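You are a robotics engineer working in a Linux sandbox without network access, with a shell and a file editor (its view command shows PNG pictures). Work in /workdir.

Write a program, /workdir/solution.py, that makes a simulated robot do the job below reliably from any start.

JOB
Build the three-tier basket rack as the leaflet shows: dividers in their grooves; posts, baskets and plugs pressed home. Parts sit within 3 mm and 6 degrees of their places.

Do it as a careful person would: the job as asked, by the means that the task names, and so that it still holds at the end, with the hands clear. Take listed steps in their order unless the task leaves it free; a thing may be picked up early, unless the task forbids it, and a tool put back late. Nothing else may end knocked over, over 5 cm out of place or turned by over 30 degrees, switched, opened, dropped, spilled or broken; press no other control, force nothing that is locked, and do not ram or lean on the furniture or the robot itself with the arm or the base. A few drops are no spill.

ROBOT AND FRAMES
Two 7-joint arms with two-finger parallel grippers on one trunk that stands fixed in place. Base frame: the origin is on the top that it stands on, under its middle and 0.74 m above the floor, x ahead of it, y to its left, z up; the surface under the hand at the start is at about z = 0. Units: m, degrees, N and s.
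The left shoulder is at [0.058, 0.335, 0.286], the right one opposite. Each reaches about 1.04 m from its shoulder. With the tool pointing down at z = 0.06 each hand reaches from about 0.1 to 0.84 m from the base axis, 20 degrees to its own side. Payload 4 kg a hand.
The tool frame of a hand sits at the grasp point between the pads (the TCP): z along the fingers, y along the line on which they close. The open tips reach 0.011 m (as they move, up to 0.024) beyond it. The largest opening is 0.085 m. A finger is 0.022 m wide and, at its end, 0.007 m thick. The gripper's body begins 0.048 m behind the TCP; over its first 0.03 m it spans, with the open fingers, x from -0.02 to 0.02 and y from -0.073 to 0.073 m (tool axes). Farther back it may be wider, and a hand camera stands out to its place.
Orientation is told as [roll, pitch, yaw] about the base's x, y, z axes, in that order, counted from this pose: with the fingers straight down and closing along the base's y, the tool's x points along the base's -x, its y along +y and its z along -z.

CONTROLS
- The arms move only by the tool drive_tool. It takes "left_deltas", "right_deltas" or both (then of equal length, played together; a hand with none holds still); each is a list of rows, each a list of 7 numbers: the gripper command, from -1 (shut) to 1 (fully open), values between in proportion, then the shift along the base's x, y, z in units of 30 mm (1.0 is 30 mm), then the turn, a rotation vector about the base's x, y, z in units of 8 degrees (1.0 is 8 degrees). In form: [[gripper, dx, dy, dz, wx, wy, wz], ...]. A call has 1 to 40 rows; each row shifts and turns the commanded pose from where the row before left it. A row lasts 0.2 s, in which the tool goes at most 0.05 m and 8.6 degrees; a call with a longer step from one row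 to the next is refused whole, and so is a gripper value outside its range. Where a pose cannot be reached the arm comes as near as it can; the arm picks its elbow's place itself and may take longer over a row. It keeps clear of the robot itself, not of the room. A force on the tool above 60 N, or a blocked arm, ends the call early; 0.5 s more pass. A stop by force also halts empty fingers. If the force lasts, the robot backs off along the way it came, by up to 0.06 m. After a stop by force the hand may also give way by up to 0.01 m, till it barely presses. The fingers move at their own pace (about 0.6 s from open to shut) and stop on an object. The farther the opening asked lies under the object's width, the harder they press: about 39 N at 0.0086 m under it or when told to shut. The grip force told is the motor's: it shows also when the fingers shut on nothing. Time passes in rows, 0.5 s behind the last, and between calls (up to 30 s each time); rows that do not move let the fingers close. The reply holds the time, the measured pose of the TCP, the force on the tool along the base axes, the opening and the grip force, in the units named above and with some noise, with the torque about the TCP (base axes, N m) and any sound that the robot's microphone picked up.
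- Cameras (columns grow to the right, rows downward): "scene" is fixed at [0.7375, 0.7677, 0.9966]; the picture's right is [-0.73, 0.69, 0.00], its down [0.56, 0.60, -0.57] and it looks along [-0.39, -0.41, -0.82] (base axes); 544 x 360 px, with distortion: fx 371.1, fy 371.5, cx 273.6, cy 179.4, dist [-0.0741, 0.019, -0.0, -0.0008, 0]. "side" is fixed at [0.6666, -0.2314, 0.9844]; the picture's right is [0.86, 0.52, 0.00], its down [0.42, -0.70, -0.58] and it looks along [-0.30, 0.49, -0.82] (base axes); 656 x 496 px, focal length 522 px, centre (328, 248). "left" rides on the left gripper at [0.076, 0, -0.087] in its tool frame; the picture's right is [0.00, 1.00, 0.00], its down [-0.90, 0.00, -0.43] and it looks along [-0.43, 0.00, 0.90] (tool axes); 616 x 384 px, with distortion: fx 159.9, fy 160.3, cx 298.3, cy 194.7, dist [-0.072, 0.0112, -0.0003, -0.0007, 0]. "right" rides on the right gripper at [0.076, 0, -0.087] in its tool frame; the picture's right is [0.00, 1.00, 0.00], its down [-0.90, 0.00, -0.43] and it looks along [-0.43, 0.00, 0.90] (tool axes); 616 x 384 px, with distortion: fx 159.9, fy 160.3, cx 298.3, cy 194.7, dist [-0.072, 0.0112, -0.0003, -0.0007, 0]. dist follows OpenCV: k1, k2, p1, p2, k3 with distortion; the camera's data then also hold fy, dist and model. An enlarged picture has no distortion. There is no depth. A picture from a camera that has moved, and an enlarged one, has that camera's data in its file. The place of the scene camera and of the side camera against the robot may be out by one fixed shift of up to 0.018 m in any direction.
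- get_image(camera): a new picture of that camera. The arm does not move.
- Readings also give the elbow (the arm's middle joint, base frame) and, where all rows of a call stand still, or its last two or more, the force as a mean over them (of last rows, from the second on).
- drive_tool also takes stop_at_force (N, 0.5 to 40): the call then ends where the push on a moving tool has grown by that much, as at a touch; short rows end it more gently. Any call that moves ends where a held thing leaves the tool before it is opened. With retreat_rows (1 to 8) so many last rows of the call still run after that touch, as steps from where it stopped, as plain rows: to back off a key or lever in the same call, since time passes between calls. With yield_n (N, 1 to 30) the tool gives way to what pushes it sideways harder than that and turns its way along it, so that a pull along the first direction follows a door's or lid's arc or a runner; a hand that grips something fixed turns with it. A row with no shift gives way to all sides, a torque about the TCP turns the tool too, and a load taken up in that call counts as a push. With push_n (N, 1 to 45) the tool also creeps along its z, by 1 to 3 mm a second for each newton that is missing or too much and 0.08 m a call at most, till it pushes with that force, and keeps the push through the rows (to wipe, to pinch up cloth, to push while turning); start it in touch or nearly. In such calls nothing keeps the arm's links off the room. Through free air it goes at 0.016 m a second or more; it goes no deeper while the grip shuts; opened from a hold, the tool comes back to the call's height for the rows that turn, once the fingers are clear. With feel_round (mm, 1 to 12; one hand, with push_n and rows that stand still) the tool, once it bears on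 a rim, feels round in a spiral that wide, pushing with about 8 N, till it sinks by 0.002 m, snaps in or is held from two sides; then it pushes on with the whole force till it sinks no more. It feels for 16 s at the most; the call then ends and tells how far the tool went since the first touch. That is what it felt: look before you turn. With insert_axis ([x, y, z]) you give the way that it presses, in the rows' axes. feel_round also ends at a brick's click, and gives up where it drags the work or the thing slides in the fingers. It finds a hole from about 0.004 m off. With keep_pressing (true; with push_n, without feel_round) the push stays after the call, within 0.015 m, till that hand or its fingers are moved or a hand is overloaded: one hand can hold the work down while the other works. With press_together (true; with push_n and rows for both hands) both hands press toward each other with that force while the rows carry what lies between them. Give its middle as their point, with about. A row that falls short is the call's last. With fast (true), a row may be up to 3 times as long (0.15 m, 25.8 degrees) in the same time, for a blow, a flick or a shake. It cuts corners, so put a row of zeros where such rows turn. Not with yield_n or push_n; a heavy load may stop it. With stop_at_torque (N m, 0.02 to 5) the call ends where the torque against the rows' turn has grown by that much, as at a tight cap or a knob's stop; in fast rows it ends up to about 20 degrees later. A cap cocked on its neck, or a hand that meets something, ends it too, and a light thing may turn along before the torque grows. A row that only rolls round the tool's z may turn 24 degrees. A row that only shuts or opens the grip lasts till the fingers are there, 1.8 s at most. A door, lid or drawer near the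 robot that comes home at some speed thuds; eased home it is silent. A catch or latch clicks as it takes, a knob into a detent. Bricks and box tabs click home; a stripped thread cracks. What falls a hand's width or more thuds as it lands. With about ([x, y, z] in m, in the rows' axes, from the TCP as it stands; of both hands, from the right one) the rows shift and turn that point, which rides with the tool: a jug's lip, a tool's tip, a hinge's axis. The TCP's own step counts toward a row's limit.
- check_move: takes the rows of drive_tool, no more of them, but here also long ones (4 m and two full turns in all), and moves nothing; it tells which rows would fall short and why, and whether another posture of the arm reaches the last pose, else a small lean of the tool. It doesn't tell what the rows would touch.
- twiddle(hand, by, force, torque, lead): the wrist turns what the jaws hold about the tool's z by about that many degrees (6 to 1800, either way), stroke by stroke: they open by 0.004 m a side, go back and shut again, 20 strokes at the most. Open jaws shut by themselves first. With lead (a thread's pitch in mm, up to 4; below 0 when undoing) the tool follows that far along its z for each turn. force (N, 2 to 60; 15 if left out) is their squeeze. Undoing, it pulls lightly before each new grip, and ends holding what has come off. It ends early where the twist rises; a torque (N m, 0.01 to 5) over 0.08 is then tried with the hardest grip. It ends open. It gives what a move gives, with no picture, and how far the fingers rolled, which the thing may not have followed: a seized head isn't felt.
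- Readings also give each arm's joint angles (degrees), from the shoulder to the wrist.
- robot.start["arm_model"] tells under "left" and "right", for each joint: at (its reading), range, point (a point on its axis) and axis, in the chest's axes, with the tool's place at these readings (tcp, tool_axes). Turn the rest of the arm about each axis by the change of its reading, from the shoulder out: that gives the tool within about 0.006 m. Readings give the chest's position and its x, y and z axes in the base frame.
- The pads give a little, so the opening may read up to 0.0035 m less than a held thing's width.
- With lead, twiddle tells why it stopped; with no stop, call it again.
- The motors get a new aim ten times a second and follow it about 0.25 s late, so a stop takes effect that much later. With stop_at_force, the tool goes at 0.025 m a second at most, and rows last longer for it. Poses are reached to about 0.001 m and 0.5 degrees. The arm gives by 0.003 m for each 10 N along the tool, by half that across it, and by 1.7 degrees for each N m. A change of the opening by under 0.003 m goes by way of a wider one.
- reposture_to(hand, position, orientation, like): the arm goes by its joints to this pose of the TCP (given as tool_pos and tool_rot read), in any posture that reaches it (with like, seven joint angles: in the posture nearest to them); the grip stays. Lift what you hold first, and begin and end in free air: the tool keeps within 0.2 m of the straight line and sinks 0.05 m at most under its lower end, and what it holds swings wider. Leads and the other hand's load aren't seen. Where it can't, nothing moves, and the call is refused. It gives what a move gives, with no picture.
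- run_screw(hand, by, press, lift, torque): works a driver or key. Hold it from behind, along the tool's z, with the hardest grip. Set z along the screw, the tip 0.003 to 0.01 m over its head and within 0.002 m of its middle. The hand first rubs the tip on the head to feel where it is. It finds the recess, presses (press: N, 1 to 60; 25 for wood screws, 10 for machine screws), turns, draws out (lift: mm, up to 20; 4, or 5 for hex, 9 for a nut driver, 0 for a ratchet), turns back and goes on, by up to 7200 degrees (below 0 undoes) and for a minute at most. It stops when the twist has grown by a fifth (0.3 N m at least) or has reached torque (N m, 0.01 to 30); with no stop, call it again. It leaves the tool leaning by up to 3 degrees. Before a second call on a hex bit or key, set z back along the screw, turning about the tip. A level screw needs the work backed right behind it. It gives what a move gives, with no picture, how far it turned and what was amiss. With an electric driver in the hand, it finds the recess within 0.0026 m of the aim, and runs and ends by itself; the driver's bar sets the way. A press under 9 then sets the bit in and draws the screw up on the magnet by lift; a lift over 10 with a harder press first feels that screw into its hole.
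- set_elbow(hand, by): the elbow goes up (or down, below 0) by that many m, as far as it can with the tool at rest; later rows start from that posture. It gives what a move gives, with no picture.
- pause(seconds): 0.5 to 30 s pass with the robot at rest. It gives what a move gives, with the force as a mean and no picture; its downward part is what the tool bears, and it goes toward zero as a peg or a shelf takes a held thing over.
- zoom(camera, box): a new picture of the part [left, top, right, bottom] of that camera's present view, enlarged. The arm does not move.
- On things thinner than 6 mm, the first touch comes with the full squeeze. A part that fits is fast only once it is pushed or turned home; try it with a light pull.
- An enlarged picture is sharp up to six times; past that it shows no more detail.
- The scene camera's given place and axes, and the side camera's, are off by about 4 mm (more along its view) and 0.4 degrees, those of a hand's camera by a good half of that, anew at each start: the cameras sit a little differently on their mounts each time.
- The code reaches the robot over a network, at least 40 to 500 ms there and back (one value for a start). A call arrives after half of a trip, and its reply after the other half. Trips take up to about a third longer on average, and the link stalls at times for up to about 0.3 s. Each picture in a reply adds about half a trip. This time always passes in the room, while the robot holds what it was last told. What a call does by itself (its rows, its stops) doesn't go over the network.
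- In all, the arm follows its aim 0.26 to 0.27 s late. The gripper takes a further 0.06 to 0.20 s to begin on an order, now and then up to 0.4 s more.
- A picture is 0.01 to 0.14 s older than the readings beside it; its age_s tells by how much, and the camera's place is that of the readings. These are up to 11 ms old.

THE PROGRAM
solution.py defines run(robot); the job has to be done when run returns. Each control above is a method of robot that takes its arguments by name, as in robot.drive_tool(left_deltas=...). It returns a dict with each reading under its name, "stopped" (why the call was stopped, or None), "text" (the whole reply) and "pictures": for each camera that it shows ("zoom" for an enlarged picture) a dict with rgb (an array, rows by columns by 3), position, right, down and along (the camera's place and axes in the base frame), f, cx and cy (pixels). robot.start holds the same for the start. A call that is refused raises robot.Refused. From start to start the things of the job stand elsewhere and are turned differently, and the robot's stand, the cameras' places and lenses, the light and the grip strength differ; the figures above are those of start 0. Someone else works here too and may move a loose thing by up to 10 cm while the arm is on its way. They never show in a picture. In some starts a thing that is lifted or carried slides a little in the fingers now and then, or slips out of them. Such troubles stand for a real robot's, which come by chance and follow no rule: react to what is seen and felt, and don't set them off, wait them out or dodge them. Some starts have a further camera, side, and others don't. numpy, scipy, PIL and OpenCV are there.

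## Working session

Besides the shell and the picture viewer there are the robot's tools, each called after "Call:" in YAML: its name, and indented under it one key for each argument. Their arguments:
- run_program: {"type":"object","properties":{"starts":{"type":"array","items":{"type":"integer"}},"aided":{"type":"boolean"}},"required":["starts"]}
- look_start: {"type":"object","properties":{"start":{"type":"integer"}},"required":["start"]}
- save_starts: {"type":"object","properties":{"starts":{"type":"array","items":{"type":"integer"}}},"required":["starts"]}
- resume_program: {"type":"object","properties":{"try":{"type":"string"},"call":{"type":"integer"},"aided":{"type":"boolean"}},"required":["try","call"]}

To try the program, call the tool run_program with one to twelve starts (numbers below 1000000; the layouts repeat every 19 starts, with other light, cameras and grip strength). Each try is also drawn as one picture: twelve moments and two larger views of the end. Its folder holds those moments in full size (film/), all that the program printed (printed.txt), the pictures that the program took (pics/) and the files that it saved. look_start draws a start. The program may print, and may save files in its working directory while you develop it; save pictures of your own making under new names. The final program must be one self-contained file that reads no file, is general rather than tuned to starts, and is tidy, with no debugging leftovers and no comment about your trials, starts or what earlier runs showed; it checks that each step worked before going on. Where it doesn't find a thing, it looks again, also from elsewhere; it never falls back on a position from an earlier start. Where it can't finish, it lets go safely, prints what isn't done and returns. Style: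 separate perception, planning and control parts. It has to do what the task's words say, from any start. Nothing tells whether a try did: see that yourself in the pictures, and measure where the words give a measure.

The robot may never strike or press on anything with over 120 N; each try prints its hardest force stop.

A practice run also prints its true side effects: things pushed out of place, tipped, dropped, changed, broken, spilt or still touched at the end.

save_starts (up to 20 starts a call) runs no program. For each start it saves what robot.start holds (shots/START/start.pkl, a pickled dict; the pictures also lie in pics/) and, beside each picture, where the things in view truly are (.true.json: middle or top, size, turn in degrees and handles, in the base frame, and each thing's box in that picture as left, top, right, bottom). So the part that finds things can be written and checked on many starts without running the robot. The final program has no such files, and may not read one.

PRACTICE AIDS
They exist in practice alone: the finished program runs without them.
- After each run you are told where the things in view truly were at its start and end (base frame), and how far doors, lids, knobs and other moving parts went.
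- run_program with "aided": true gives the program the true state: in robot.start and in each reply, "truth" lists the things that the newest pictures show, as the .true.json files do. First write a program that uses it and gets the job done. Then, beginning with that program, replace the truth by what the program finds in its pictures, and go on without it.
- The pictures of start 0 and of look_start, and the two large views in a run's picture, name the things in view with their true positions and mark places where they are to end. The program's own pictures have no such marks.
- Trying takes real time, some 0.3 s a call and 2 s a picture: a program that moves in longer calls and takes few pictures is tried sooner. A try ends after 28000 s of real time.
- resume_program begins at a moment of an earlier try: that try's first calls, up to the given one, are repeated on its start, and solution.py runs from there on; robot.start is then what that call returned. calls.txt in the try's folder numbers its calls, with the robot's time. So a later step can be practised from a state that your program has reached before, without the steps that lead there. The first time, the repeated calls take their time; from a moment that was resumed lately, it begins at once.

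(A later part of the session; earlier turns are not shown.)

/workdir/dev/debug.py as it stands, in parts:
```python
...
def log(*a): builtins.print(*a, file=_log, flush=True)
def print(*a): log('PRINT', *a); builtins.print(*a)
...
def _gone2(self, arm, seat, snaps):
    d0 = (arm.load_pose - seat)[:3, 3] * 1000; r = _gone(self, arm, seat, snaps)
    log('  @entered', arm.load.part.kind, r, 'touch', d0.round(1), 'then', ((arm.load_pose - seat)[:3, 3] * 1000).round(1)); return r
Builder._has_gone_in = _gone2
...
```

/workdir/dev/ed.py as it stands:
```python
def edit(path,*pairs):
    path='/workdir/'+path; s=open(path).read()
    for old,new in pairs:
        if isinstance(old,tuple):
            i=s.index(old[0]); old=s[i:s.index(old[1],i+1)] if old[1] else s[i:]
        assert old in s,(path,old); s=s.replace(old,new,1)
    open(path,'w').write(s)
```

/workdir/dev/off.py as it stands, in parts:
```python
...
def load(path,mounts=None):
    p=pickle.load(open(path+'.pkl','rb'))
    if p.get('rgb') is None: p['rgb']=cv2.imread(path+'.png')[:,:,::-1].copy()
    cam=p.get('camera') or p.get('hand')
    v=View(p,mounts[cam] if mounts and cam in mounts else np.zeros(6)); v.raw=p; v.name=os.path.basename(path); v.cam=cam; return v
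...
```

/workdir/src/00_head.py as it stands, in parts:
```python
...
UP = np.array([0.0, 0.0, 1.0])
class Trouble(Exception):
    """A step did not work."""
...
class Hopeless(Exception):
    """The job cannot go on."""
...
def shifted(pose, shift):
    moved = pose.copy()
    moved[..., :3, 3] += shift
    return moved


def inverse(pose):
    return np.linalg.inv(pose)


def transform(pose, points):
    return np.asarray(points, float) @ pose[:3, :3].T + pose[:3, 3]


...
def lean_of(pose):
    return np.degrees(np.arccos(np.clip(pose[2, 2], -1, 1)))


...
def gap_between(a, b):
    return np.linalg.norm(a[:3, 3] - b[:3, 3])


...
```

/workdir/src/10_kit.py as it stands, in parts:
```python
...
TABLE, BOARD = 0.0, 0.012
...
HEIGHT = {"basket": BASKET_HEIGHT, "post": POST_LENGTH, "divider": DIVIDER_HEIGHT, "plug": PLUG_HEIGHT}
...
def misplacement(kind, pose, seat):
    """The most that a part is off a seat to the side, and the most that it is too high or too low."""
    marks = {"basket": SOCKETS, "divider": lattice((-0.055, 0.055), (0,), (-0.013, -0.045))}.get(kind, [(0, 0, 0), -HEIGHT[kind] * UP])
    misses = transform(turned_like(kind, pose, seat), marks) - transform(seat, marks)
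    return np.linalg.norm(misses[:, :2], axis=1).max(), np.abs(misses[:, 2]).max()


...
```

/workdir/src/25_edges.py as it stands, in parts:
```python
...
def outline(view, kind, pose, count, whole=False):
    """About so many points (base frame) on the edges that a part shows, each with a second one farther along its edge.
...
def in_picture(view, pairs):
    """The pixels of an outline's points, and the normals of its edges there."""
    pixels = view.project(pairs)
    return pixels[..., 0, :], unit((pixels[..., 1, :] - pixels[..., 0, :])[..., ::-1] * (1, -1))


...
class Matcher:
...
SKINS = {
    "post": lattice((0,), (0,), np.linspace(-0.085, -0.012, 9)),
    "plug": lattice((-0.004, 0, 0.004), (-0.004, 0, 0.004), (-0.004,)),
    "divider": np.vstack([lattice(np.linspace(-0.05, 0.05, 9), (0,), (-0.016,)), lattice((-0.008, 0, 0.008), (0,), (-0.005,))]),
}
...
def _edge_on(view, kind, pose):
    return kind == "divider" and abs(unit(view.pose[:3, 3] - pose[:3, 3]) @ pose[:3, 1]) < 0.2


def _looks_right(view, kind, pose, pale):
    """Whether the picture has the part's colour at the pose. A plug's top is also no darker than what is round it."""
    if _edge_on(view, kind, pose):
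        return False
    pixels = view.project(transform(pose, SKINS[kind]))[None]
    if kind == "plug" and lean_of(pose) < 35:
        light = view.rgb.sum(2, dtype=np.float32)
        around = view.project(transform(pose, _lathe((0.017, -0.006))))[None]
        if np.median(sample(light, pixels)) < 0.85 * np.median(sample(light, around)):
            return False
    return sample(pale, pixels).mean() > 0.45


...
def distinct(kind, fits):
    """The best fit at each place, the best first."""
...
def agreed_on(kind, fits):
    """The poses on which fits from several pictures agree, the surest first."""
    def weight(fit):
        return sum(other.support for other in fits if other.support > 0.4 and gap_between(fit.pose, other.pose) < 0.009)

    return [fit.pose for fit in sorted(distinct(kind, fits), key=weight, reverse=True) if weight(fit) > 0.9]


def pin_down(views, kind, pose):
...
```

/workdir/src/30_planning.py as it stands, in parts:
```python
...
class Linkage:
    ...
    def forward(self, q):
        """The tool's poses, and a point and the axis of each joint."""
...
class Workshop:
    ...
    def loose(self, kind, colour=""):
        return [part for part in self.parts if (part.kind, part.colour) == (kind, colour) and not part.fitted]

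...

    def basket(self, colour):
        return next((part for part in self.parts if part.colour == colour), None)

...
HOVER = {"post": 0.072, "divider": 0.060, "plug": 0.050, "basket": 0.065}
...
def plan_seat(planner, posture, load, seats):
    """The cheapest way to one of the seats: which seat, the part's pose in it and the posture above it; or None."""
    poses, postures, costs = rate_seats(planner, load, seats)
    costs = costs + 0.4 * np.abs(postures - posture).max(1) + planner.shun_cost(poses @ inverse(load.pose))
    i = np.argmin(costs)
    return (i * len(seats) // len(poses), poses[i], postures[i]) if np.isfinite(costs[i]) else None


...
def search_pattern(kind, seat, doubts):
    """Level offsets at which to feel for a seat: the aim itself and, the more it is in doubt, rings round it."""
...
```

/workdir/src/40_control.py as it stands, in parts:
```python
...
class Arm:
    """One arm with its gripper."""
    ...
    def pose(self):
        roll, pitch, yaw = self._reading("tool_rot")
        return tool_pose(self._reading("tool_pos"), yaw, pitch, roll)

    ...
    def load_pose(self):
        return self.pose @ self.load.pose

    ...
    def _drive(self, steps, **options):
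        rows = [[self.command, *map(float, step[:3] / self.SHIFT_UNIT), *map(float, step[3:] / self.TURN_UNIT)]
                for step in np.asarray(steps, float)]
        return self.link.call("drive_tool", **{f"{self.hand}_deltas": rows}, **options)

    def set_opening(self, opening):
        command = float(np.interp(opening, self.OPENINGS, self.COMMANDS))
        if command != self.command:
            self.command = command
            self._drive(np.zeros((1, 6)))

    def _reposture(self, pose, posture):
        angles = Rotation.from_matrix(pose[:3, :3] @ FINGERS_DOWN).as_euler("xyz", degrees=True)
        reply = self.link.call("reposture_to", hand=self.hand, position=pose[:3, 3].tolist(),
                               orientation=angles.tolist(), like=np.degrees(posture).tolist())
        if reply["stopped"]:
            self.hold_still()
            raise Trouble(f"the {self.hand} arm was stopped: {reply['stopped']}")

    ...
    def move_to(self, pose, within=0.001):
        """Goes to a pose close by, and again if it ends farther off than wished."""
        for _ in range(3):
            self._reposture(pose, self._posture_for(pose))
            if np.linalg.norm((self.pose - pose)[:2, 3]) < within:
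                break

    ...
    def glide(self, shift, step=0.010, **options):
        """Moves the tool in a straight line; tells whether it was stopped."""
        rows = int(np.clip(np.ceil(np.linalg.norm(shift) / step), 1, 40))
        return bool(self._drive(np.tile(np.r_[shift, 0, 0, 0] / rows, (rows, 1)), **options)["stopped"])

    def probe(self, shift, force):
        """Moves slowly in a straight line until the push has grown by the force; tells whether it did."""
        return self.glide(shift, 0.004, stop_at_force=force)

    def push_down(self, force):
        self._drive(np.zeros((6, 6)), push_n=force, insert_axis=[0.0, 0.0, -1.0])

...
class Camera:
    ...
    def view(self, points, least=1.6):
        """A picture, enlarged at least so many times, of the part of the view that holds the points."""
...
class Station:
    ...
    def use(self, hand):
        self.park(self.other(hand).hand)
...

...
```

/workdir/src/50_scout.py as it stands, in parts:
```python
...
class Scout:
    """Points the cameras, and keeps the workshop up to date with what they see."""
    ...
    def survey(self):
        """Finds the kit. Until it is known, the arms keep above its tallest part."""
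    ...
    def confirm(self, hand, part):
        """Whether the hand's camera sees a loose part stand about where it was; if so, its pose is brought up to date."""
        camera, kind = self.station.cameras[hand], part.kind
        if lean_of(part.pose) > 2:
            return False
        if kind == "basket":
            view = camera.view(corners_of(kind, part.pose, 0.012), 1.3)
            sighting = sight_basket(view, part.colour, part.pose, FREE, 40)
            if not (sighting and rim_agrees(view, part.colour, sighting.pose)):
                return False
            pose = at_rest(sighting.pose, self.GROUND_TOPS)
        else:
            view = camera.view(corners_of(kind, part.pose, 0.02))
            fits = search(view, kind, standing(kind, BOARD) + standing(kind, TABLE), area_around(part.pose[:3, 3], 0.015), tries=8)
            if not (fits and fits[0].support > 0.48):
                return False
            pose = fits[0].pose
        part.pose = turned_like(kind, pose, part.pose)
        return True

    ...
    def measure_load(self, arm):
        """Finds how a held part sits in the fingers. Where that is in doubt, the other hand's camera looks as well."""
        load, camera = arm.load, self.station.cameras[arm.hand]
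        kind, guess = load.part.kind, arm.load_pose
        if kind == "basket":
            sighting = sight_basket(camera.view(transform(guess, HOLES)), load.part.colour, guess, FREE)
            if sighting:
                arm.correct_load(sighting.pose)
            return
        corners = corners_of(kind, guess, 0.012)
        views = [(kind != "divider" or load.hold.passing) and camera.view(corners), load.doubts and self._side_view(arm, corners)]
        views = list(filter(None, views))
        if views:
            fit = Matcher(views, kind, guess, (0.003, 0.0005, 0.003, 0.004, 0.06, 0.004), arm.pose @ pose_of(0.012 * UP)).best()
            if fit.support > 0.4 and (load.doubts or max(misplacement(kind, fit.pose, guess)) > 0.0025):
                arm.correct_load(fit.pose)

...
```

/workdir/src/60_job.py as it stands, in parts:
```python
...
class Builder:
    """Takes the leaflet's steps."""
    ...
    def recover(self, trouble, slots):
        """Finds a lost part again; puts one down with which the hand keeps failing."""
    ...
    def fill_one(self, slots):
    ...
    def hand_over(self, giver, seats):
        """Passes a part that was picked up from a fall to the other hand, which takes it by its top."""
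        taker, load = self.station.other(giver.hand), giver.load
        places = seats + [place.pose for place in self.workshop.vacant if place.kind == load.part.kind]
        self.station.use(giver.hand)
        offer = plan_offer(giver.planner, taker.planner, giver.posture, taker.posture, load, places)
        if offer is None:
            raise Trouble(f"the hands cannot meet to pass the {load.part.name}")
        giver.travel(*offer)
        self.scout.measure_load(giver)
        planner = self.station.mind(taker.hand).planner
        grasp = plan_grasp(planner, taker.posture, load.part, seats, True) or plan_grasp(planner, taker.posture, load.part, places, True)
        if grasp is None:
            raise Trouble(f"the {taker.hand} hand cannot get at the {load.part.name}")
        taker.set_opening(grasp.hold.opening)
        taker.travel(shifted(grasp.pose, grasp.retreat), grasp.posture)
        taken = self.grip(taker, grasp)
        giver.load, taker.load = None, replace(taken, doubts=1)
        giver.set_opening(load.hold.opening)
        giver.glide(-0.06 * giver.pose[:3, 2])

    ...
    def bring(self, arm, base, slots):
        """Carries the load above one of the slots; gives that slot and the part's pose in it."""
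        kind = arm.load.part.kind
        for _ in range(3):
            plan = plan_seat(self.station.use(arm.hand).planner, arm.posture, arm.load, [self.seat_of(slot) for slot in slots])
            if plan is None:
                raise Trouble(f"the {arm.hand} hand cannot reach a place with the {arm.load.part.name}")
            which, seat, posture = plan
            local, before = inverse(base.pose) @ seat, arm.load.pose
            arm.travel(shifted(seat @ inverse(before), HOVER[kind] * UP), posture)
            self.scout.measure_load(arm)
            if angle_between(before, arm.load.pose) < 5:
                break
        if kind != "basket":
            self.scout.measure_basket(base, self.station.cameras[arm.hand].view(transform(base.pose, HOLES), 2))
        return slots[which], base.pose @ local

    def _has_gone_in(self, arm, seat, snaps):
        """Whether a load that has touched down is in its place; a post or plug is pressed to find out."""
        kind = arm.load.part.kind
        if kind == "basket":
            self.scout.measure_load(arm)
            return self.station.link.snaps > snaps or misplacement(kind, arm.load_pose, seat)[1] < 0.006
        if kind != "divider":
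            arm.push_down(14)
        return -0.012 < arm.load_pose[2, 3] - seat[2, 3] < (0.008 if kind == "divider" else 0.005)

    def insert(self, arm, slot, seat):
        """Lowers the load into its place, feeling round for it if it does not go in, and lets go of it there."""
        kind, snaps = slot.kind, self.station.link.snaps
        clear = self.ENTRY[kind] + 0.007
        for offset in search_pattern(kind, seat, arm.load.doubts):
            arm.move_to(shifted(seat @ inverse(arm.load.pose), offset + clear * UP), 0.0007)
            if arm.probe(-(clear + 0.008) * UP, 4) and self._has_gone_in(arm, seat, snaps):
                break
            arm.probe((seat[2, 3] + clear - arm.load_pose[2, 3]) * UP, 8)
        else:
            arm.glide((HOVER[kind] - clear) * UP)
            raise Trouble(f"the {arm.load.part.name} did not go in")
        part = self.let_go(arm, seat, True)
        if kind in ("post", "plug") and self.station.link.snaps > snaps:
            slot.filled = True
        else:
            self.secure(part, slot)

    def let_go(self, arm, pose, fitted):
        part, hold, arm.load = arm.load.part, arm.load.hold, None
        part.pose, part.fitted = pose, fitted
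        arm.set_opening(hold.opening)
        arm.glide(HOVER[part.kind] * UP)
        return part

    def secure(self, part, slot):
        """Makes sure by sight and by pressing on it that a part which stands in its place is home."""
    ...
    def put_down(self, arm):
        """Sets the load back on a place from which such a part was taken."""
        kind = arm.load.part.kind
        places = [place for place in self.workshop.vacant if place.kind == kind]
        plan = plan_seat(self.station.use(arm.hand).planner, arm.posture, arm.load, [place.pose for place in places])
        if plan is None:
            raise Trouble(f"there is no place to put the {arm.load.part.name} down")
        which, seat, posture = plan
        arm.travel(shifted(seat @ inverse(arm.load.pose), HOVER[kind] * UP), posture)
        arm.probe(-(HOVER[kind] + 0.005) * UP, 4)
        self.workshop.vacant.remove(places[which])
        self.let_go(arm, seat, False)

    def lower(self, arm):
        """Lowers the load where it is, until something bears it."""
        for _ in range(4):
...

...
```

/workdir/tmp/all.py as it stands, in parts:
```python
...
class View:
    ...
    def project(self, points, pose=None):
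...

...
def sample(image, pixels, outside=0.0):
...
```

View /workdir/tmp/m.png

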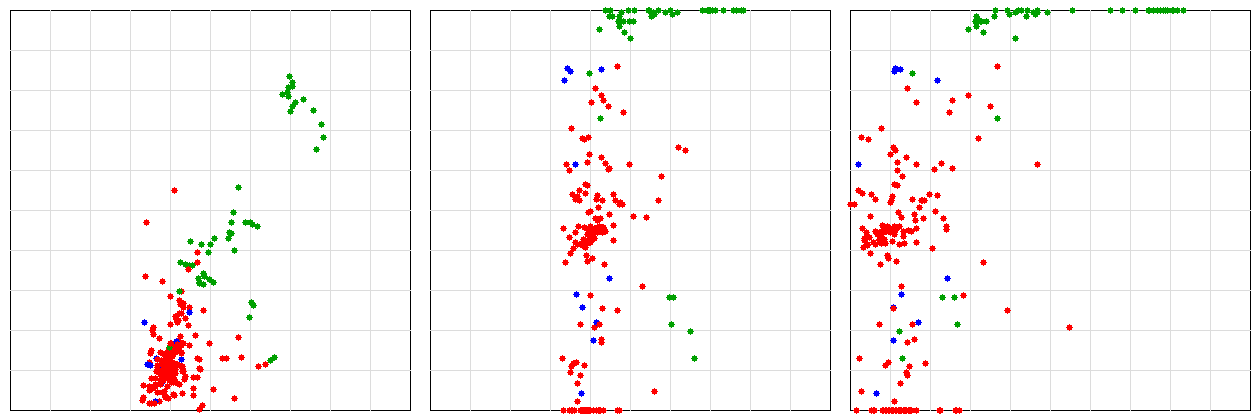

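```bash
cd /workdir && for d in runs/012_* runs/013_* runs/015*; do echo $d $(stat -c %y $d/c0003.png 2>/dev/null | cut -c12-19) $(stat -c %y $d/film.png | cut -c12-19) $(tail -1 $d/calls.txt | cut -c1-60); done; sed -n '/#166/,/#216/p' runs/015_start3/log.txt | cut -c1-210
```

```text
runs/012_start0 19:33:16 00:00:00 6 20.4 s zoom
runs/012_start1 19:33:15 00:00:00 6 21.1 s zoom
runs/012_start10 19:32:48 00:00:00 6 22.2 s zoom
runs/012_start11 19:32:49 00:00:00 6 21.7 s zoom
runs/012_start12 19:33:37 00:00:00 6 21.6 s zoom
runs/012_start13 19:33:15 00:00:00 6 20.3 s zoom
runs/012_start14 19:32:47 00:00:00 6 20.7 s zoom
runs/012_start2 19:32:48 00:00:00 6 21.1 s zoom
runs/012_start4 19:33:39 00:00:00 6 20.3 s zoom
runs/012_start6 19:33:40 00:00:00 6 23.6 s zoom
runs/012_start8 19:33:38 00:00:00 6 20.0 s zoom
runs/012_start9 19:33:14 00:00:00 6 22.1 s zoom
runs/013_start0 19:39:21 00:00:00 208 373.8 s zoom
runs/013_start1 19:39:18 00:00:00 209 370.5 s zoom
runs/013_start10 19:39:42 00:00:00 197 381.9 s zoom
runs/013_start11 19:39:43 00:00:00 86 173.2 s reposture_to
runs/013_start2 19:39:20 00:00:00 203 369.2 s zoom
runs/013_start9 19:39:16 00:00:00 209 426.4 s zoom
runs/015_start3 21:58:34 00:00:00 458 1094.0 s reposture_to
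#166 zoom left confirm
      TRUE short post [0.154, 0.189, 0.113] yaw 135.0 tilt 1
  @search post 0.69@[350, -106, 67] (0.2s)
  @confirm True [ 350.2 -105.7  119.7] [0. 0. 0.] (0.3s)
#167 t=478.7 l repos err=[-0.6 -0.1 -0.3] dq=0.3 -> [0.3496, -0.1058, 0.1704] [-0.2, -32.2, -150.1] F[0.5, 0.4, -0.6] T[0.0, 0.01, 0.0] w=0.0313 
#168 t=482.9 l drive g=-0.27 d=[  0.6   0.1 -71.7] stop=6 -> [0.352, -0.1064, 0.0978] [-0.2, -32.2, -150.0] F[0.8, 0.5, 0.0] T[0.01, -0.01, 0.03] w=0.0313 
#169 t=483.8 l repos err=[ 0.1  0.1 -0.5] dq=0.4 -> [0.3503, -0.1056, 0.0982] [-0.2, -32.2, -150.1] F[-0.7, 0.0, 0.0] T[-0.03, -0.02, 0.01] w=0.0313 
#170 t=485.0 l drive g=-1.00 d=[0. 0. 0.]  -> [0.3503, -0.1056, 0.0983] [-0.2, -32.2, -150.1] F[-0.1, 0.1, -0.2] T[-0.01, -0.04, -0.01] w=0.0163 
#171 t=489.2 l drive g=-1.00 d=[ 0.  0. 72.] stop=12 -> [0.3502, -0.1064, 0.1702] [-0.2, -32.2, -150.1] F[-0.3, -0.5, -0.3] T[-0.04, -0.01, -0.02] w=0.0163 
#172 t=491.8 l repos err=[-0.3 -0.1 -0.1] dq=1.1 -> [0.1837, -0.2168, 0.1705] [0.0, -32.2, -150.2] F[0.5, 0.1, 0.1] T[-0.02, 0.0, -0.01] w=0.0163 
#173 t=494.7 l repos err=[-0.2  0.6 -0.3] dq=0.3 -> [0.3605, 0.1744, 0.1855] [0.5, -23.8, -150.5] F[0.8, -0.1, -0.3] T[-0.01, 0.02, 0.0] w=0.0163 
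#174 t=496.9 l repos err=[ 90.3 -38.1 -11.5] dq=14.5 -> [0.2441, 0.3714, 0.2042] [0.9, -29.4, -150.7] F[0.3, -0.6, 0.1] T[0.07, 0.03, -0.01] w=0.0 STOP:stopped (left hand): the held thing left the tool; the com
PRINT post on the blue basket: the post slipped from the fingers
#175 t=499.1 l repos err=[-0.2 -0.4  0.3] dq=3.3 -> [0.3025, 0.3222, 0.2614] [0.0, -11.8, -140.0] F[-1.0, 0.2, -0.1] T[-0.02, 0.01, -0.02] w=0.0 
#176 zoom left _shots
      TRUE short post [0.356, 0.286, 0.02] yaw 2.0 tilt 90
  @search post 0.96@[357, 284, 19] 0.49@[358, 261, 20] 0.39@[318, 273, 22] 0.38@[318, 238, 21] 0.37@[317, 311, 22] 0.32@[401, 421, 67] (9.1s)
#177 t=512.7 l repos err=[0.4 0.2 0.2] dq=0.8 -> [0.3573, 0.2847, 0.1475] [0.0, -19.8, -39.9] F[0.2, 0.1, -0.4] T[-0.02, 0.03, 0.0] w=0.0 
#178 zoom left _examine
#179 t=517.4 l repos err=[-0.2 -0.3 -0.1] dq=1.9 -> [0.3253, 0.2527, 0.1327] [3.5, -5.0, -153.2] F[-0.2, 0.5, -1.2] T[-0.02, 0.0, 0.02] w=0.0 
#180 t=521.7 l repos err=[ 0.  -0.3 -0.2] dq=0.4 -> [0.3562, 0.2838, 0.1471] [0.1, -20.2, 99.9] F[0.0, 0.3, -0.9] T[0.0, 0.04, -0.01] w=0.0 
#181 zoom left _examine
#182 t=525.1 l repos err=[0.1 0.7 0.1] dq=1.2 -> [0.3568, 0.2844, 0.1474] [-0.1, -20.3, -179.9] F[0.3, -0.7, 0.0] T[0.02, 0.0, -0.01] w=0.0 
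#183 zoom left _examine
  @pin_down post 0.86 [354.9 337.9  22. ] [  95.2   89.5 -172.4] mid [357.2 285.4  22. ] lean 90 from [357. 284.  19.] lean 89 (6.9s)
  @find post [354.9 337.9  22. ] [-180.    90.   -87.6] (16.9s)
  @choose_grasp ===== post [0.3549 0.3379 0.022 ] left hold 2.00 passing=True cost 2.98 (1.1s)
#184 t=534.5 l drive g=-0.27 d=[0. 0. 0.]  -> [0.3567, 0.2843, 0.1473] [-0.1, -20.3, 180.0] F[0.6, 0.1, 0.4] T[0.01, -0.03, -0.02] w=0.0308 
#185 t=539.4 l repos err=[-0.4  0.2 -0.2] dq=1.5 -> [0.3573, 0.2721, 0.1106] [0.2, 0.1, 92.5] F[0.2, 0.0, 0.4] T[0.03, 0.02, 0.0] w=0.0308 
#186 t=540.2 l repos err=[-0.2 -0.  -0.1] dq=0.2 -> [0.3575, 0.2719, 0.1107] [0.2, 0.1, 92.5] F[-0.1, -0.4, -0.3] T[0.02, -0.02, -0.01] w=0.0308 
#187 t=544.0 l drive g=-0.27 d=[  0.2   0.  -63.9] stop=6 -> [0.3584, 0.2725, 0.0468] [0.3, 0.1, 92.5] F[0.5, 0.2, 0.0] T[0.01, 0.0, -0.05] w=0.0308 
#188 t=545.4 l drive g=-0.27 d=[  0.   0. -12.] stop=2.5 -> [0.3587, 0.2717, 0.0402] [0.2, 0.2, 92.5] F[0.2, -0.8, 1.6] T[-0.02, 0.0, 0.0] w=0.0308 STOP:stopped in row 3 (left hand): the force on the tool chang
#189 t=546.6 l drive g=-1.00 d=[0. 0. 0.]  -> [0.3587, 0.2717, 0.0401] [0.2, 0.1, 92.5] F[-0.3, 0.0, 0.9] T[0.02, -0.02, -0.01] w=0.0163 
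#190 t=550.8 l drive g=-1.00 d=[ 0.  0. 72.] stop=12 -> [0.3573, 0.2725, 0.1112] [0.1, 0.2, 92.5] F[-0.1, -0.3, -0.7] T[0.01, 0.03, 0.0] w=0.0163 
  @plan_offer [391.4 -46.  258.4] [-157.7   51.6  106.2] (4.0s)
#191 t=557.9 l repos err=[ 0.2 -0.  -0.1] dq=1.0 -> [0.3577, 0.2721, 0.3012] [0.1, 0.2, 92.5] F[0.2, 0.2, 0.6] T[0.0, 0.01, 0.0] w=0.0163 
#192 t=562.5 l repos err=[ 0.4  0.5 -0.3] dq=0.6 -> [0.3519, 0.089, 0.2649] [30.3, -10.0, 174.8] F[0.0, 0.0, -1.2] T[0.0, -0.01, 0.02] w=0.0163 
#193 t=567.7 l repos err=[-0.   0.2 -0.1] dq=0.4 -> [0.3914, -0.0458, 0.2583] [-22.5, -51.7, -73.6] F[0.0, 0.0, 0.3] T[-0.05, 0.0, -0.03] w=0.0163 
#194 zoom left measure_load
      TRUE short post [0.391, -0.07, 0.259] yaw -114.0 tilt 38
#195 t=571.0 r repos err=[-0.2 -0.1 -0.4] dq=1.4 -> [0.3101, -0.2444, 0.384] [13.3, -19.8, -64.4] F[0.9, -0.8, -0.5] T[0.01, -0.01, 0.0] w=0.0852 
#196 t=573.9 r repos err=[ 0.1  0.7 -0.1] dq=1.8 -> [0.2667, -0.1121, 0.4248] [-0.1, -47.1, 20.1] F[0.5, 1.0, -0.5] T[0.01, 0.0, 0.01] w=0.0852 
#197 zoom right _side_view
  @best post 0.65 [ 400.1 -101.8  300.4] [ -16.8   34.7 -101.4] d=[ 1.4 -0.   1.6] [-0.  -0.2 -0. ] foot=[-0.1 -2.4  0.3] (0.4s)
#198 t=582.4 r drive g=-0.27 d=[0. 0. 0.]  -> [0.2669, -0.1124, 0.4246] [0.0, -47.1, 20.0] F[-0.2, -0.9, -0.9] T[-0.01, 0.0, 0.01] w=0.0304 
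#199 t=585.2 r repos err=[0.4 0.7 0.3] dq=0.4 -> [0.2932, -0.1204, 0.3869] [5.1, -16.3, -33.7] F[0.2, -0.8, -0.4] T[0.0, -0.03, 0.0] w=0.0304 
#200 t=587.7 r repos err=[ 1.  -0.5 -0.4] dq=0.6 -> [0.4033, -0.1001, 0.3821] [-4.9, 13.0, -80.6] F[0.0, -0.1, -1.3] T[0.01, 0.01, 0.01] w=0.0304 
#201 t=589.0 r repos err=[0.3 0.2 0.2] dq=1.1 -> [0.4026, -0.0994, 0.3327] [-4.9, 13.0, -80.6] F[-0.8, -0.1, -0.4] T[0.01, 0.02, -0.02] w=0.0304 
#202 t=589.8 r repos err=[ 0.2  0.1 -0.2] dq=0.2 -> [0.4025, -0.0995, 0.3323] [-4.8, 13.0, -80.5] F[0.6, -0.6, 0.0] T[-0.01, -0.03, -0.03] w=0.0304 
#203 t=593.0 r drive g=-0.27 d=[ -6.1  10.1 -48.4] stop=6 -> [0.3958, -0.0889, 0.2838] [-4.8, 13.0, -80.5] F[-0.4, -0.6, 0.3] T[-0.01, 0.0, 0.01] w=0.0304 
#204 t=594.0 r drive g=-1.00 d=[0. 0. 0.]  -> [0.3961, -0.089, 0.2839] [-4.8, 13.0, -80.5] F[1.5, 0.5, -0.3] T[0.05, 0.01, -0.02] w=0.0169 
#205 t=595.2 l drive g=-0.27 d=[0. 0. 0.]  -> [0.3912, -0.046, 0.2582] [-22.5, -51.6, -73.7] F[0.0, -0.3, 0.8] T[0.0, -0.01, 0.02] w=0.0313 
#206 t=597.1 l drive g=-0.27 d=[ 9.8 48.1 34.4]  -> [0.4007, 0.0023, 0.2939] [-22.4, -51.7, -73.8] F[-0.2, -0.1, 0.6] T[0.01, 0.0, -0.04] w=0.0313 
#207 t=599.9 l repos err=[-0.1  1.   0.3] dq=0.6 -> [0.5029, 0.3147, 0.2991] [19.9, -24.5, -125.3] F[0.9, 0.0, -0.4] T[0.03, -0.01, -0.01] w=0.0313 
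#208 t=602.7 l repos err=[-0.4  0.8 -0.1] dq=0.5 -> [0.3696, 0.6808, 0.3599] [-0.1, -0.2, -140.1] F[0.9, 0.2, 0.3] T[0.02, 0.01, 0.03] w=0.0313 
PRINT post on the blue basket: the right hand cannot reach a place with the post
PRINT post on the blue basket: the right hand cannot reach a place with the post
#209 t=606.2 r repos err=[-0.   0.3 -0.4] dq=1.8 -> [0.35, 0.0336, 0.1697] [-0.1, -25.0, -44.8] F[-0.4, 0.1, -0.7] T[-0.02, -0.03, 0.01] w=0.0169 
#210 t=610.3 r drive g=-1.00 d=[  0.   0. -77.] stop=4 -> [0.3507, 0.0337, 0.1088] [-0.1, -24.9, -44.9] F[0.9, 0.2, -0.4] T[0.0, 0.02, 0.0] w=0.0169 STOP:stopped in row 18 (right hand): the force on the tool ch
#211 t=611.5 r drive g=-0.27 d=[0. 0. 0.]  -> [0.3507, 0.0337, 0.1088] [-0.1, -25.0, -44.9] F[0.7, -0.2, -0.6] T[0.0, -0.02, -0.01] w=0.031 
#212 t=613.8 r drive g=-0.27 d=[ 0.  0. 72.]  -> [0.3496, 0.0342, 0.1824] [-0.1, -24.9, -44.9] F[0.1, 0.8, -0.2] T[-0.01, 0.0, -0.03] w=0.031 
  @choose_grasp ===== post [0.3503 0.0331 0.1194] left hold 1.04 passing=False cost 2.80 (4.2s)
#213 t=620.3 r repos err=[ 0.2 -0.3  0.2] dq=0.8 -> [0.4061, -0.1827, 0.297] [3.5, -13.5, -95.5] F[0.4, -1.7, -0.4] T[0.03, 0.01, 0.03] w=0.031 
#214 t=622.5 r repos err=[-0.3 -0.4  0. ] dq=1.8 -> [0.3297, -0.3304, 0.38] [0.2, 0.3, -140.1] F[-0.3, -0.4, -0.2] T[-0.01, 0.02, -0.03] w=0.031 
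#215 t=625.2 l repos err=[-0.4 -0.2  0.2] dq=0.3 -> [0.5059, 0.3435, 0.2537] [7.3, -15.0, -155.7] F[-0.5, 0.5, -0.8] T[0.0, 0.02, 0.0] w=0.0313 
#216 t=627.8 l repos err=[ 0.1  0.1 -0.2] dq=0.6 -> [0.3504, 0.0332, 0.1702] [0.2, -32.1, -165.2] F[-0.2, 0.0, -0.3] T[-0.03, 0.02, 0.01] w=0.0313 
```

```bash
cd /workdir && cp -r src tmp/src_ctx5 && cat > tmp/e.py <<'E'
exec(open('/workdir/dev/ed.py').read())
edit('/workdir/src/25_edges.py',
('''def _looks_right(view, kind, pose, pale):
    """Whether the picture has the part's colour at the pose. A plug's top is also no darker than what is round it."""
    if _edge_on(view, kind, pose):
        return False
''','''def _wood_round(view, kind, pose):
    """The share of a part's outline that has something warmer in colour than the part beside it."""
    def warmth(pixels):
        rgb = sample(view.rgb, pixels[None])[0].astype(float)
        return (rgb[:, 0] - rgb[:, 2]) / (rgb.sum(1) + 20)

    pixels, normals = in_picture(view, outline(view, kind, pose, 200))
    own = np.median(warmth(view.project(transform(pose, SKINS[kind]))))
    return np.mean(np.maximum(warmth(pixels + 3 * normals), warmth(pixels - 3 * normals)) > own + 0.05) if len(pixels) else 0.0


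def _looks_right(view, kind, pose, pale):
    """Whether the picture has the part's colour at the pose. A divider that stands on the board also has wood round it,
    and a plug's top is no darker than what is round it."""
    on_board = lean_of(pose) < 35 and pose[2, 3] < BOARD + HEIGHT[kind] + 0.005
    if _edge_on(view, kind, pose) or (kind == "divider" and on_board and _wood_round(view, kind, pose) < 0.66):
        return False
'''),
('''    def weight(fit):
        return sum(other.support for other in fits if other.support > 0.4 and gap_between(fit.pose, other.pose) < 0.009)

    return [fit.pose for fit in sorted(distinct(kind, fits), key=weight, reverse=True) if weight(fit) > 0.9]
''','''    def weight(fit):
        return sum(other.support * np.exp(-0.5 * (gap_between(fit.pose, other.pose) / 0.007) ** 2)
                   for other in fits if other.support > 0.38)

    return [fit.pose for fit in distinct(kind, [replace(fit, merit=weight(fit)) for fit in fits]) if fit.merit > 0.82]
'''))
edit('/workdir/src/50_scout.py',
('fits[0].support > 0.48','fits[0].support > 0.42'),
('(kind != "divider" or load.hold.passing)','(kind == "post" or load.hold.passing)'))
edit('/workdir/src/60_job.py',
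('''            if plan is None:
                raise Trouble(f"the {arm.hand} hand cannot reach a place with the {arm.load.part.name}")
''','''            if plan is None:
                self.put_down(arm)
                raise Trouble(f"the {arm.hand} hand cannot reach its place")
'''),
(('    def _has_gone_in(','    def let_go('),'''    def _has_gone_in(self, arm, seat, snaps):
        """Whether a load that has touched down is in its place in the rack; a post or plug is pressed to find out."""
        kind = arm.load.part.kind
        if kind == "basket":
            self.scout.measure_load(arm)
        elif kind != "divider":
            arm.push_down(14)
        most = {"basket": 0.006, "divider": 0.008}.get(kind, 0.005)
        return self.station.link.snaps > snaps or misplacement(kind, arm.load_pose, seat)[1] < most

    def feel_into(self, arm, seat, doubts, is_in):
        """Lowers the load toward a seat, feeling round for it until it is in; tells whether it got there."""
        kind = arm.load.part.kind
        clear = self.ENTRY[kind] + 0.007
        for offset in search_pattern(kind, seat, doubts):
            arm.move_to(shifted(seat @ inverse(arm.load.pose), offset + clear * UP), 0.0007)
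            if arm.probe(-(clear + 0.008) * UP, 4) and is_in():
                return True
            arm.probe((seat[2, 3] + clear - arm.load_pose[2, 3]) * UP, 8)
        arm.glide((HOVER[kind] - clear) * UP)
        return False

    def insert(self, arm, slot, seat):
        """Sets the load into its place and lets go of it there. What has not snapped home is checked."""
        snaps = self.station.link.snaps
        if not self.feel_into(arm, seat, arm.load.doubts, lambda: self._has_gone_in(arm, seat, snaps)):
            raise Trouble(f"the {arm.load.part.name} did not go in")
        part = self.let_go(arm, seat, True)
        if slot.kind in ("post", "plug") and self.station.link.snaps > snaps:
            slot.filled = True
        else:
            self.secure(part, slot)

'''),
('''        arm.probe(-(HOVER[kind] + 0.005) * UP, 4)
        self.workshop.vacant.remove''','''        if not self.feel_into(arm, seat, 2, lambda: kind in ("basket", "plug") or arm.load_pose[2, 3] - seat[2, 3] < 0.005):
            raise Trouble(f"the {arm.load.part.name} did not go back into its holder")
        self.workshop.vacant.remove'''))
E
cat dev/ed.py; python tmp/e.py && grep -n "def let_go" -B3 src/60_job.py
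```

```text
def edit(path,*pairs):
    path='/workdir/'+path; s=open(path).read()
    for old,new in pairs:
        if isinstance(old,tuple):
            i=s.index(old[0]); old=s[i:s.index(old[1],i+1)] if old[1] else s[i:]
        assert old in s,(path,old); s=s.replace(old,new,1)
    open(path,'w').write(s)Traceback (most recent call last):
  File "/workdir/tmp/e.py", line 2, in <module>
    edit('/workdir/src/25_edges.py',
    ~~~~^^^^^^^^^^^^^^^^^^^^^^^^^^^^
    ('''def _looks_right(view, kind, pose, pale):
    ^^^^^^^^^^^^^^^^^^^^^^^^^^^^^^^^^^^^^^^^^^^^^
    ...<29 lines>...
        return [fit.pose for fit in distinct(kind, [replace(fit, merit=weight(fit)) for fit in fits]) if fit.merit > 0.82]
        ^^^^^^^^^^^^^^^^^^^^^^^^^^^^^^^^^^^^^^^^^^^^^^^^^^^^^^^^^^^^^^^^^^^^^^^^^^^^^^^^^^^^^^^^^^^^^^^^^^^^^^^^^^^^^^^^^^
    '''))
    ^^^^^
  File "<string>", line 2, in edit
FileNotFoundError: [Errno 2] No such file or directory: '/workdir//workdir/src/25_edges.py'
```

```bash
cd /workdir && sed -i "s#edit('/workdir/#edit('#" tmp/e.py && python tmp/e.py && cat > tmp/e.py <<'E'
exec(open('/workdir/dev/ed.py').read())
edit('src/60_job.py',
('''        """Sets the load back on a place from which such a part was taken."""
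        kind = arm.load.part.kind
        places = [place for place in self.workshop.vacant if place.kind == kind]
''','''        """Sets the load where such a part stood; one that is not yet held by its top goes back where it lay."""
        kind = arm.load.part.kind
        places = self.workshop.vacant[-1:] if arm.load.hold.passing else self.workshop.stands(kind)
'''),
('''[place.pose for place in self.workshop.vacant if place.kind == load.part.kind]''','''[place.pose for place in self.workshop.stands(load.part.kind)]'''),
('''        plan = plan_seat(self.station.use(arm.hand).planner, arm.posture, arm.load, [place.pose for place in places])
        if plan is None:''','''        plan = places and plan_seat(self.station.use(arm.hand).planner, arm.posture, arm.load, [place.pose for place in places])
        if not plan:'''))
edit('src/30_planning.py',
('''    def basket(self, colour):''','''    def stands(self, kind):
        """The vacant places where such a part can stand."""
        return [place for place in self.vacant if place.kind == kind and lean_of(place.pose) < 2]

    def basket(self, colour):'''))
E
python tmp/e.py; sed -n '/def let_go/,/def secure/p' src/60_job.py
cat > dev/drops.py <<'E'


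# deliberate drops, to practise the recovery
DROP = {"divider": 0.45, "post": 0.3, "basket": 0.35, "plug": 0.55}
Builder.MOST_FAILURES = 16
_rng = [None]
def _release(arm, shift):
    load = arm.load; arm.load = None
    log('  @DROP', load.part.name, 'at', (arm.pose @ load.pose)[:3, 3])
    arm.command = float(np.interp(load.hold.width + 0.02, arm.OPENINGS, arm.COMMANDS)); arm._drive(np.tile(np.r_[shift, 0, 0, 0] / 3, (3, 1)))
    arm.load = load; arm.set_opening(0)
_travel = Arm.travel
def _travel2(self, pose, posture=None):
    load = self.load
    if _rng[0] is None: _rng[0] = np.random.default_rng(int(abs(self.link.robot.start['left_tool_pos'][0]) * 1e4) + SEED)
    rng = _rng[0]
    if load and not getattr(load.part, 'seen', False) and not load.doubts and not load.hold.passing:
        load.part.seen = True
        if rng.random() < DROP[load.part.kind]:
            route = [self.posture] + self.planner.route(self.posture, posture, self.opening, load)
            ends = np.cumsum([0] + [np.abs(b - a).max() for a, b in zip(route, route[1:])])
            u = np.clip(rng.uniform(-0.05, 1.1), 0, 1) * ends[-1]
            at = lambda u: np.array([np.interp(u, ends, column) for column in np.array(route).T])
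            for e, q in zip(ends[1:], route[1:]):
                if e < u: self._reposture(self.linkage.forward(q)[0][0], q)
            if u > 0: self._reposture(self.linkage.forward(at(u))[0][0], at(u))
            ahead = self.linkage.forward(at(u + 0.12))[0][0][:3, 3] - self.pose[:3, 3]
            _release(self, ahead * (u > 0))
    return _travel(self, pose, posture)
Arm.travel = _travel2
_find = Scout.find
def _find2(self, *a):
    r = _find(self, *a)
    if r: r.seen = True
    return r
Scout.find = _find2
def _build(self):
    self.scout.survey()
    for step in self.steps:
        failures, trouble = 0, None
        while slots := [slot for slot in step if not slot.filled]:
            n = len(slots)
            try:
                try:
                    if trouble: self.recover(trouble, slots)
                    else: self.fill_one(slots)
                    trouble = None
                    if sum(not s.filled for s in step) < n: failures = 0
                except Trouble as new:
                    failures, trouble = failures + 1, new
                    print(f"{slots[0].name}: {trouble}")
                    if failures > 4: raise Hopeless("a step keeps failing")
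            except Hopeless as e:
                print('GIVEN UP', slots[0].name, e)
                if slots[0].kind == 'basket' or (slots[0].kind == 'post' and getattr(slots[0], 'x', 0)): raise
                for s in slots: s.x = 1
                if self.loaded_arm: self.lower(self.loaded_arm)
                for p in self.workshop.loose(slots[0].kind):
                    if p.fallen: p.fitted = True
                slots[0].filled = True; failures, trouble = 0, None
Builder.build = _build
SEED = 0
E
dev/build dev/drops.py; sed -i 's/arm.load.part.kind, r, /arm.load.part.kind, r, /' dev/debug.py; (OMP_NUM_THREADS=1 timeout 500 python -u dev/fake.py 2 2>&1 | tail -5)
```

```text
    def let_go(self, arm, pose, fitted):
        part, hold, arm.load = arm.load.part, arm.load.hold, None
        part.pose, part.fitted = pose, fitted
        arm.set_opening(hold.opening)
        arm.glide(HOVER[part.kind] * UP)
        return part

    def secure(self, part, slot):
2330 solution.py
The rack is built.
2 l2.7 l3.0 l1.5 l1.6 r1.5 l2.7 l1.4 l1.6 l1.4 l1.5 l1.6 l2.0 l1.0 l1.4 l3.2 l3.0 l2.4 l2.1 sim 660 wall 56 pics 34 far 0.49
```

Call:
run_program:
  starts: [16,17,18,4,5,6,7,8,9,10,12,13]
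  aided: true

```text
start 16: the program ran to its end; ended at 1263 s after 404 calls; force stops 0; side effects: none; picture: runs/016_start16/film.png
truly, at the start (base frame, m): grey divider middle [0.385, 0.55, 0.037], turned 90.0 degrees; grey divider middle [0.385, 0.595, 0.037], turned 90.0 degrees; grey divider middle [0.385, 0.64, 0.037], turned 90.0 degrees; grey divider middle [0.385, 0.685, 0.037], turned 90.0 degrees; pink basket middle [0.163, -0.082, 0.036], turned -91.0 degrees; yellow basket middle [0.218, 0.605, 0.036], turned 90.0 degrees; short post middle [0.415, -0.105, 0.067], turned 90.0 degrees; short post middle [0.415, -0.059, 0.067], turned 90.0 degrees; short post middle [0.415, -0.013, 0.067], turned 90.0 degrees; short post middle [0.415, 0.033, 0.067], turned 90.0 degrees; short post middle [0.35, -0.105, 0.067], turned 90.0 degrees; short post middle [0.35, -0.059, 0.067], turned 90.0 degrees; short post middle [0.35, -0.013, 0.067], turned 90.0 degrees; short post middle [0.35, 0.033, 0.067], turned 90.0 degrees; domed plug middle [0.436, 0.188, 0.024], turned -82.0 degrees; domed plug middle [0.384, 0.376, 0.024], turned 102.0 degrees
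truly, at the end (base frame, m): grey divider middle [0.385, 0.55, 0.037], turned 90.0 degrees; grey divider middle [0.233, 0.28, 0.072], turned 90.0 degrees; grey divider middle [0.221, 0.341, 0.052], turned 90.0 degrees; grey divider middle [0.385, 0.685, 0.037], turned 90.0 degrees; pink basket middle [0.164, -0.082, 0.036], turned 89.0 degrees; yellow basket middle [0.218, 0.605, 0.036], turned 90.0 degrees; short post middle [0.415, -0.105, 0.067], turned 90.0 degrees; short post middle [0.153, 0.411, 0.113], turned 30.0 degrees; short post middle [0.415, -0.013, 0.067], turned 90.0 degrees; short post middle [0.415, 0.033, 0.067], turned 90.0 degrees; short post middle [0.153, 0.191, 0.113], turned 165.0 degrees; short post middle [0.285, 0.192, 0.113], turned 100.0 degrees; short post middle [0.338, 0.19, 0.02], turned 156.0 degrees; short post middle [0.285, 0.41, 0.113], turned 90.0 degrees; domed plug middle [0.436, 0.188, 0.024], turned -82.0 degrees; domed plug middle [0.384, 0.376, 0.024], turned 102.0 degrees
divider on the blue basket: the divider slipped from the fingers
divider on the blue basket: the divider cannot be taken where it is thought to be
divider on the blue basket: the divider cannot be taken where it is thought to be
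divider on the blue basket: the divider cannot be taken where it is thought to be
divider on the blue basket: the divider cannot be taken where it is thought to be
divider on the blue basket: the divider cannot be taken where it is thought to be
GIVEN UP divider on the blue basket a step keeps failing
post on the blue basket: the post slipped from the fingers
post on the blue basket: the post slipped from the fingers
post on the blue basket: the post did not go in
post on the blue basket: the right hand cannot reach its place
pink basket on the blue basket: the pink basket slipped from the fingers
pink basket on the blue basket: the pink basket did not go in
pink basket on the blue basket: the left hand cannot reach its place
pink basket on the blue basket: the pink basket did not go in
pink basket on the blue basket: the left hand cannot reach its place
GIVEN UP pink basket on the blue basket a step keeps failing
Stopped: a step keeps failing.
Not done: the pink basket on the blue basket.
Not done: the divider on the pink basket.
Not done: the post on the pink basket.
Not done: the post on the pink basket.
Not done: the post on the pink basket.
Not done: the post on the pink basket.
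Not done: the yellow basket on the pink basket.
Not done: the divider on the yellow basket.
Not done: the plug on the yellow basket.
Not done: the plug on the yellow basket.
Not done: the plug on the yellow basket.
Not done: the plug on the yellow basket.

start 17: the program ran to its end; ended at 3695 s after 866 calls; force stops 0; side effects: none; picture: runs/016_start17/film.png
truly, at the start (base frame, m): grey divider middle [0.385, 0.55, 0.037], turned 90.0 degrees; grey divider middle [0.385, 0.595, 0.037], turned 90.0 degrees; grey divider middle [0.385, 0.64, 0.037], turned 90.0 degrees; grey divider middle [0.385, 0.685, 0.037], turned 90.0 degrees; pink basket middle [0.214, -0.048, 0.036], turned -109.0 degrees; yellow basket middle [0.218, 0.605, 0.036], turned 90.0 degrees; short post middle [0.415, -0.105, 0.067], turned 90.0 degrees; short post middle [0.415, -0.059, 0.067], turned 90.0 degrees; short post middle [0.415, -0.013, 0.067], turned 90.0 degrees; short post middle [0.415, 0.033, 0.067], turned 90.0 degrees; short post middle [0.35, -0.105, 0.067], turned 90.0 degrees; short post middle [0.35, -0.059, 0.067], turned 90.0 degrees; short post middle [0.35, -0.013, 0.067], turned 90.0 degrees; short post middle [0.35, 0.033, 0.067], turned 90.0 degrees; domed plug middle [0.424, 0.388, 0.024], turned -171.0 degrees; domed plug middle [0.487, 0.163, 0.012], turned 151.0 degrees
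truly, at the end (base frame, m): grey divider middle [0.219, 0.339, 0.052], turned 90.0 degrees; grey divider middle [0.357, 0.287, 0.013], turned 100.0 degrees; grey divider middle [0.218, 0.259, 0.052], turned 90.0 degrees; grey divider middle [0.218, 0.299, 0.157], turned 90.0 degrees; pink basket middle [0.218, 0.299, 0.153], turned -90.0 degrees; yellow basket middle [0.218, 0.299, 0.258], turned 90.0 degrees; short post middle [0.284, 0.409, 0.218], turned 90.0 degrees; short post middle [0.153, 0.189, 0.218], turned 76.0 degrees; short post middle [0.152, 0.409, 0.218], turned 43.0 degrees; short post middle [0.285, 0.189, 0.218], turned 134.0 degrees; short post middle [0.284, 0.409, 0.113], turned 104.0 degrees; short post middle [0.152, 0.189, 0.113], turned 138.0 degrees; short post middle [0.284, 0.189, 0.113], turned 90.0 degrees; short post middle [0.152, 0.409, 0.113], turned 90.0 degrees; domed plug middle [0.284, 0.189, 0.283], turned 124.0 degrees; domed plug middle [0.153, 0.409, 0.283], turned 151.0 degrees
divider on the blue basket: the divider slipped from the fingers
divider on the blue basket: the divider slipped from the fingers
post on the blue basket: the post slipped from the fingers
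divider on the pink basket: the divider is not where it was seen
post on the pink basket: the post slipped from the fingers
post on the pink basket: the left arm was stopped: stopped (left hand): the arm was blocked (forearm on something outside); the commanded pose is now the measured one
post on the pink basket: reposture_to was refused: it found no way there; nothing moved
post on the pink basket: the right hand cannot reach its place
GIVEN UP divider on the yellow basket a further divider is not to be seen
plug on the yellow basket: the plug slipped from the fingers
plug on the yellow basket: the plug did not go in
plug on the yellow basket: the plug slipped from the fingers
The rack is built.

start 18: the program ran to its end; ended at 1379 s after 502 calls; force stops 0; side effects: none; picture: runs/016_start18/film.png
truly, at the start (base frame, m): grey divider middle [0.385, 0.55, 0.037], turned 90.0 degrees; grey divider middle [0.385, 0.595, 0.037], turned 90.0 degrees; grey divider middle [0.385, 0.64, 0.037], turned 90.0 degrees; grey divider middle [0.385, 0.685, 0.037], turned 90.0 degrees; pink basket middle [0.2, 0.021, 0.036], turned -108.0 degrees; yellow basket middle [0.218, 0.605, 0.036], turned 90.0 degrees; short post middle [0.415, -0.105, 0.067], turned 90.0 degrees; short post middle [0.415, -0.059, 0.067], turned 90.0 degrees; short post middle [0.415, -0.013, 0.067], turned 90.0 degrees; short post middle [0.415, 0.033, 0.067], turned 90.0 degrees; short post middle [0.35, -0.105, 0.067], turned 90.0 degrees; short post middle [0.35, -0.059, 0.067], turned 90.0 degrees; short post middle [0.35, -0.013, 0.067], turned 90.0 degrees; short post middle [0.35, 0.033, 0.067], turned 90.0 degrees; domed plug middle [0.34, 0.382, 0.024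], turned -50.0 degrees; domed plug middle [0.485, 0.18, 0.012], turned -21.0 degrees
truly, at the end (base frame, m): grey divider middle [0.385, 0.549, 0.037], turned 90.0 degrees; grey divider middle [0.387, 0.573, 0.034], turned 90.0 degrees; grey divider middle [0.219, 0.259, 0.052], turned 90.0 degrees; grey divider middle [0.218, 0.339, 0.052], turned 90.0 degrees; pink basket middle [0.203, 0.02, 0.036], turned -108.0 degrees; yellow basket middle [0.218, 0.605, 0.036], turned 90.0 degrees; short post middle [0.415, -0.105, 0.067], turned 90.0 degrees; short post middle [0.415, -0.059, 0.067], turned 90.0 degrees; short post middle [0.415, -0.013, 0.067], turned 94.0 degrees; short post middle [0.415, 0.033, 0.067], turned 90.0 degrees; short post middle [0.15, 0.188, 0.113], turned 154.0 degrees; short post middle [0.151, 0.408, 0.113], turned 77.0 degrees; short post middle [0.283, 0.408, 0.113], turned 175.0 degrees; short post middle [0.284, 0.188, 0.113], turned 120.0 degrees; domed plug middle [0.34, 0.382, 0.024], turned -50.0 degrees; domed plug middle [0.485, 0.18, 0.012], turned -21.0 degrees
divider on the blue basket: the divider slipped from the fingers
divider on the blue basket: the divider is not where it was seen
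post on the blue basket: the post slipped from the fingers
post on the blue basket: the post did not go in
post on the blue basket: the post did not go in
post on the blue basket: the post is not where it was seen
post on the blue basket: the post slipped from the fingers
pink basket on the blue basket: the pink basket did not go in
pink basket on the blue basket: the right hand cannot reach its place
pink basket on the blue basket: the pink basket slipped from the fingers
pink basket on the blue basket: the pink basket did not go in
pink basket on the blue basket: the right hand cannot reach its place
GIVEN UP pink basket on the blue basket a step keeps failing
Stopped: a step keeps failing.
Not done: the pink basket on the blue basket.
Not done: the divider on the pink basket.
Not done: the post on the pink basket.
Not done: the post on the pink basket.
Not done: the post on the pink basket.
Not done: the post on the pink basket.
Not done: the yellow basket on the pink basket.
Not done: the divider on the yellow basket.
Not done: the plug on the yellow basket.
Not done: the plug on the yellow basket.
Not done: the plug on the yellow basket.
Not done: the plug on the yellow basket.

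start 4: the program ran to its end; ended at 3034 s after 890 calls; force stops 0; side effects: none; picture: runs/016_start4/film.png
truly, at the start (base frame, m): grey divider middle [0.385, 0.55, 0.037], turned 90.0 degrees; grey divider middle [0.385, 0.595, 0.037], turned 90.0 degrees; grey divider middle [0.385, 0.64, 0.037], turned 90.0 degrees; grey divider middle [0.385, 0.685, 0.037], turned 90.0 degrees; pink basket middle [0.218, -0.12, 0.036], turned 107.0 degrees; yellow basket middle [0.218, 0.605, 0.036], turned 90.0 degrees; short post middle [0.415, -0.105, 0.067], turned 90.0 degrees; short post middle [0.415, -0.059, 0.067], turned 90.0 degrees; short post middle [0.415, -0.013, 0.067], turned 90.0 degrees; short post middle [0.415, 0.033, 0.067], turned 90.0 degrees; short post middle [0.35, -0.105, 0.067], turned 90.0 degrees; short post middle [0.35, -0.059, 0.067], turned 90.0 degrees; short post middle [0.35, -0.013, 0.067], turned 90.0 degrees; short post middle [0.35, 0.033, 0.067], turned 90.0 degrees; domed plug middle [0.349, 0.227, 0.024], turned 164.0 degrees; domed plug middle [0.397, 0.314, 0.024], turned -44.0 degrees
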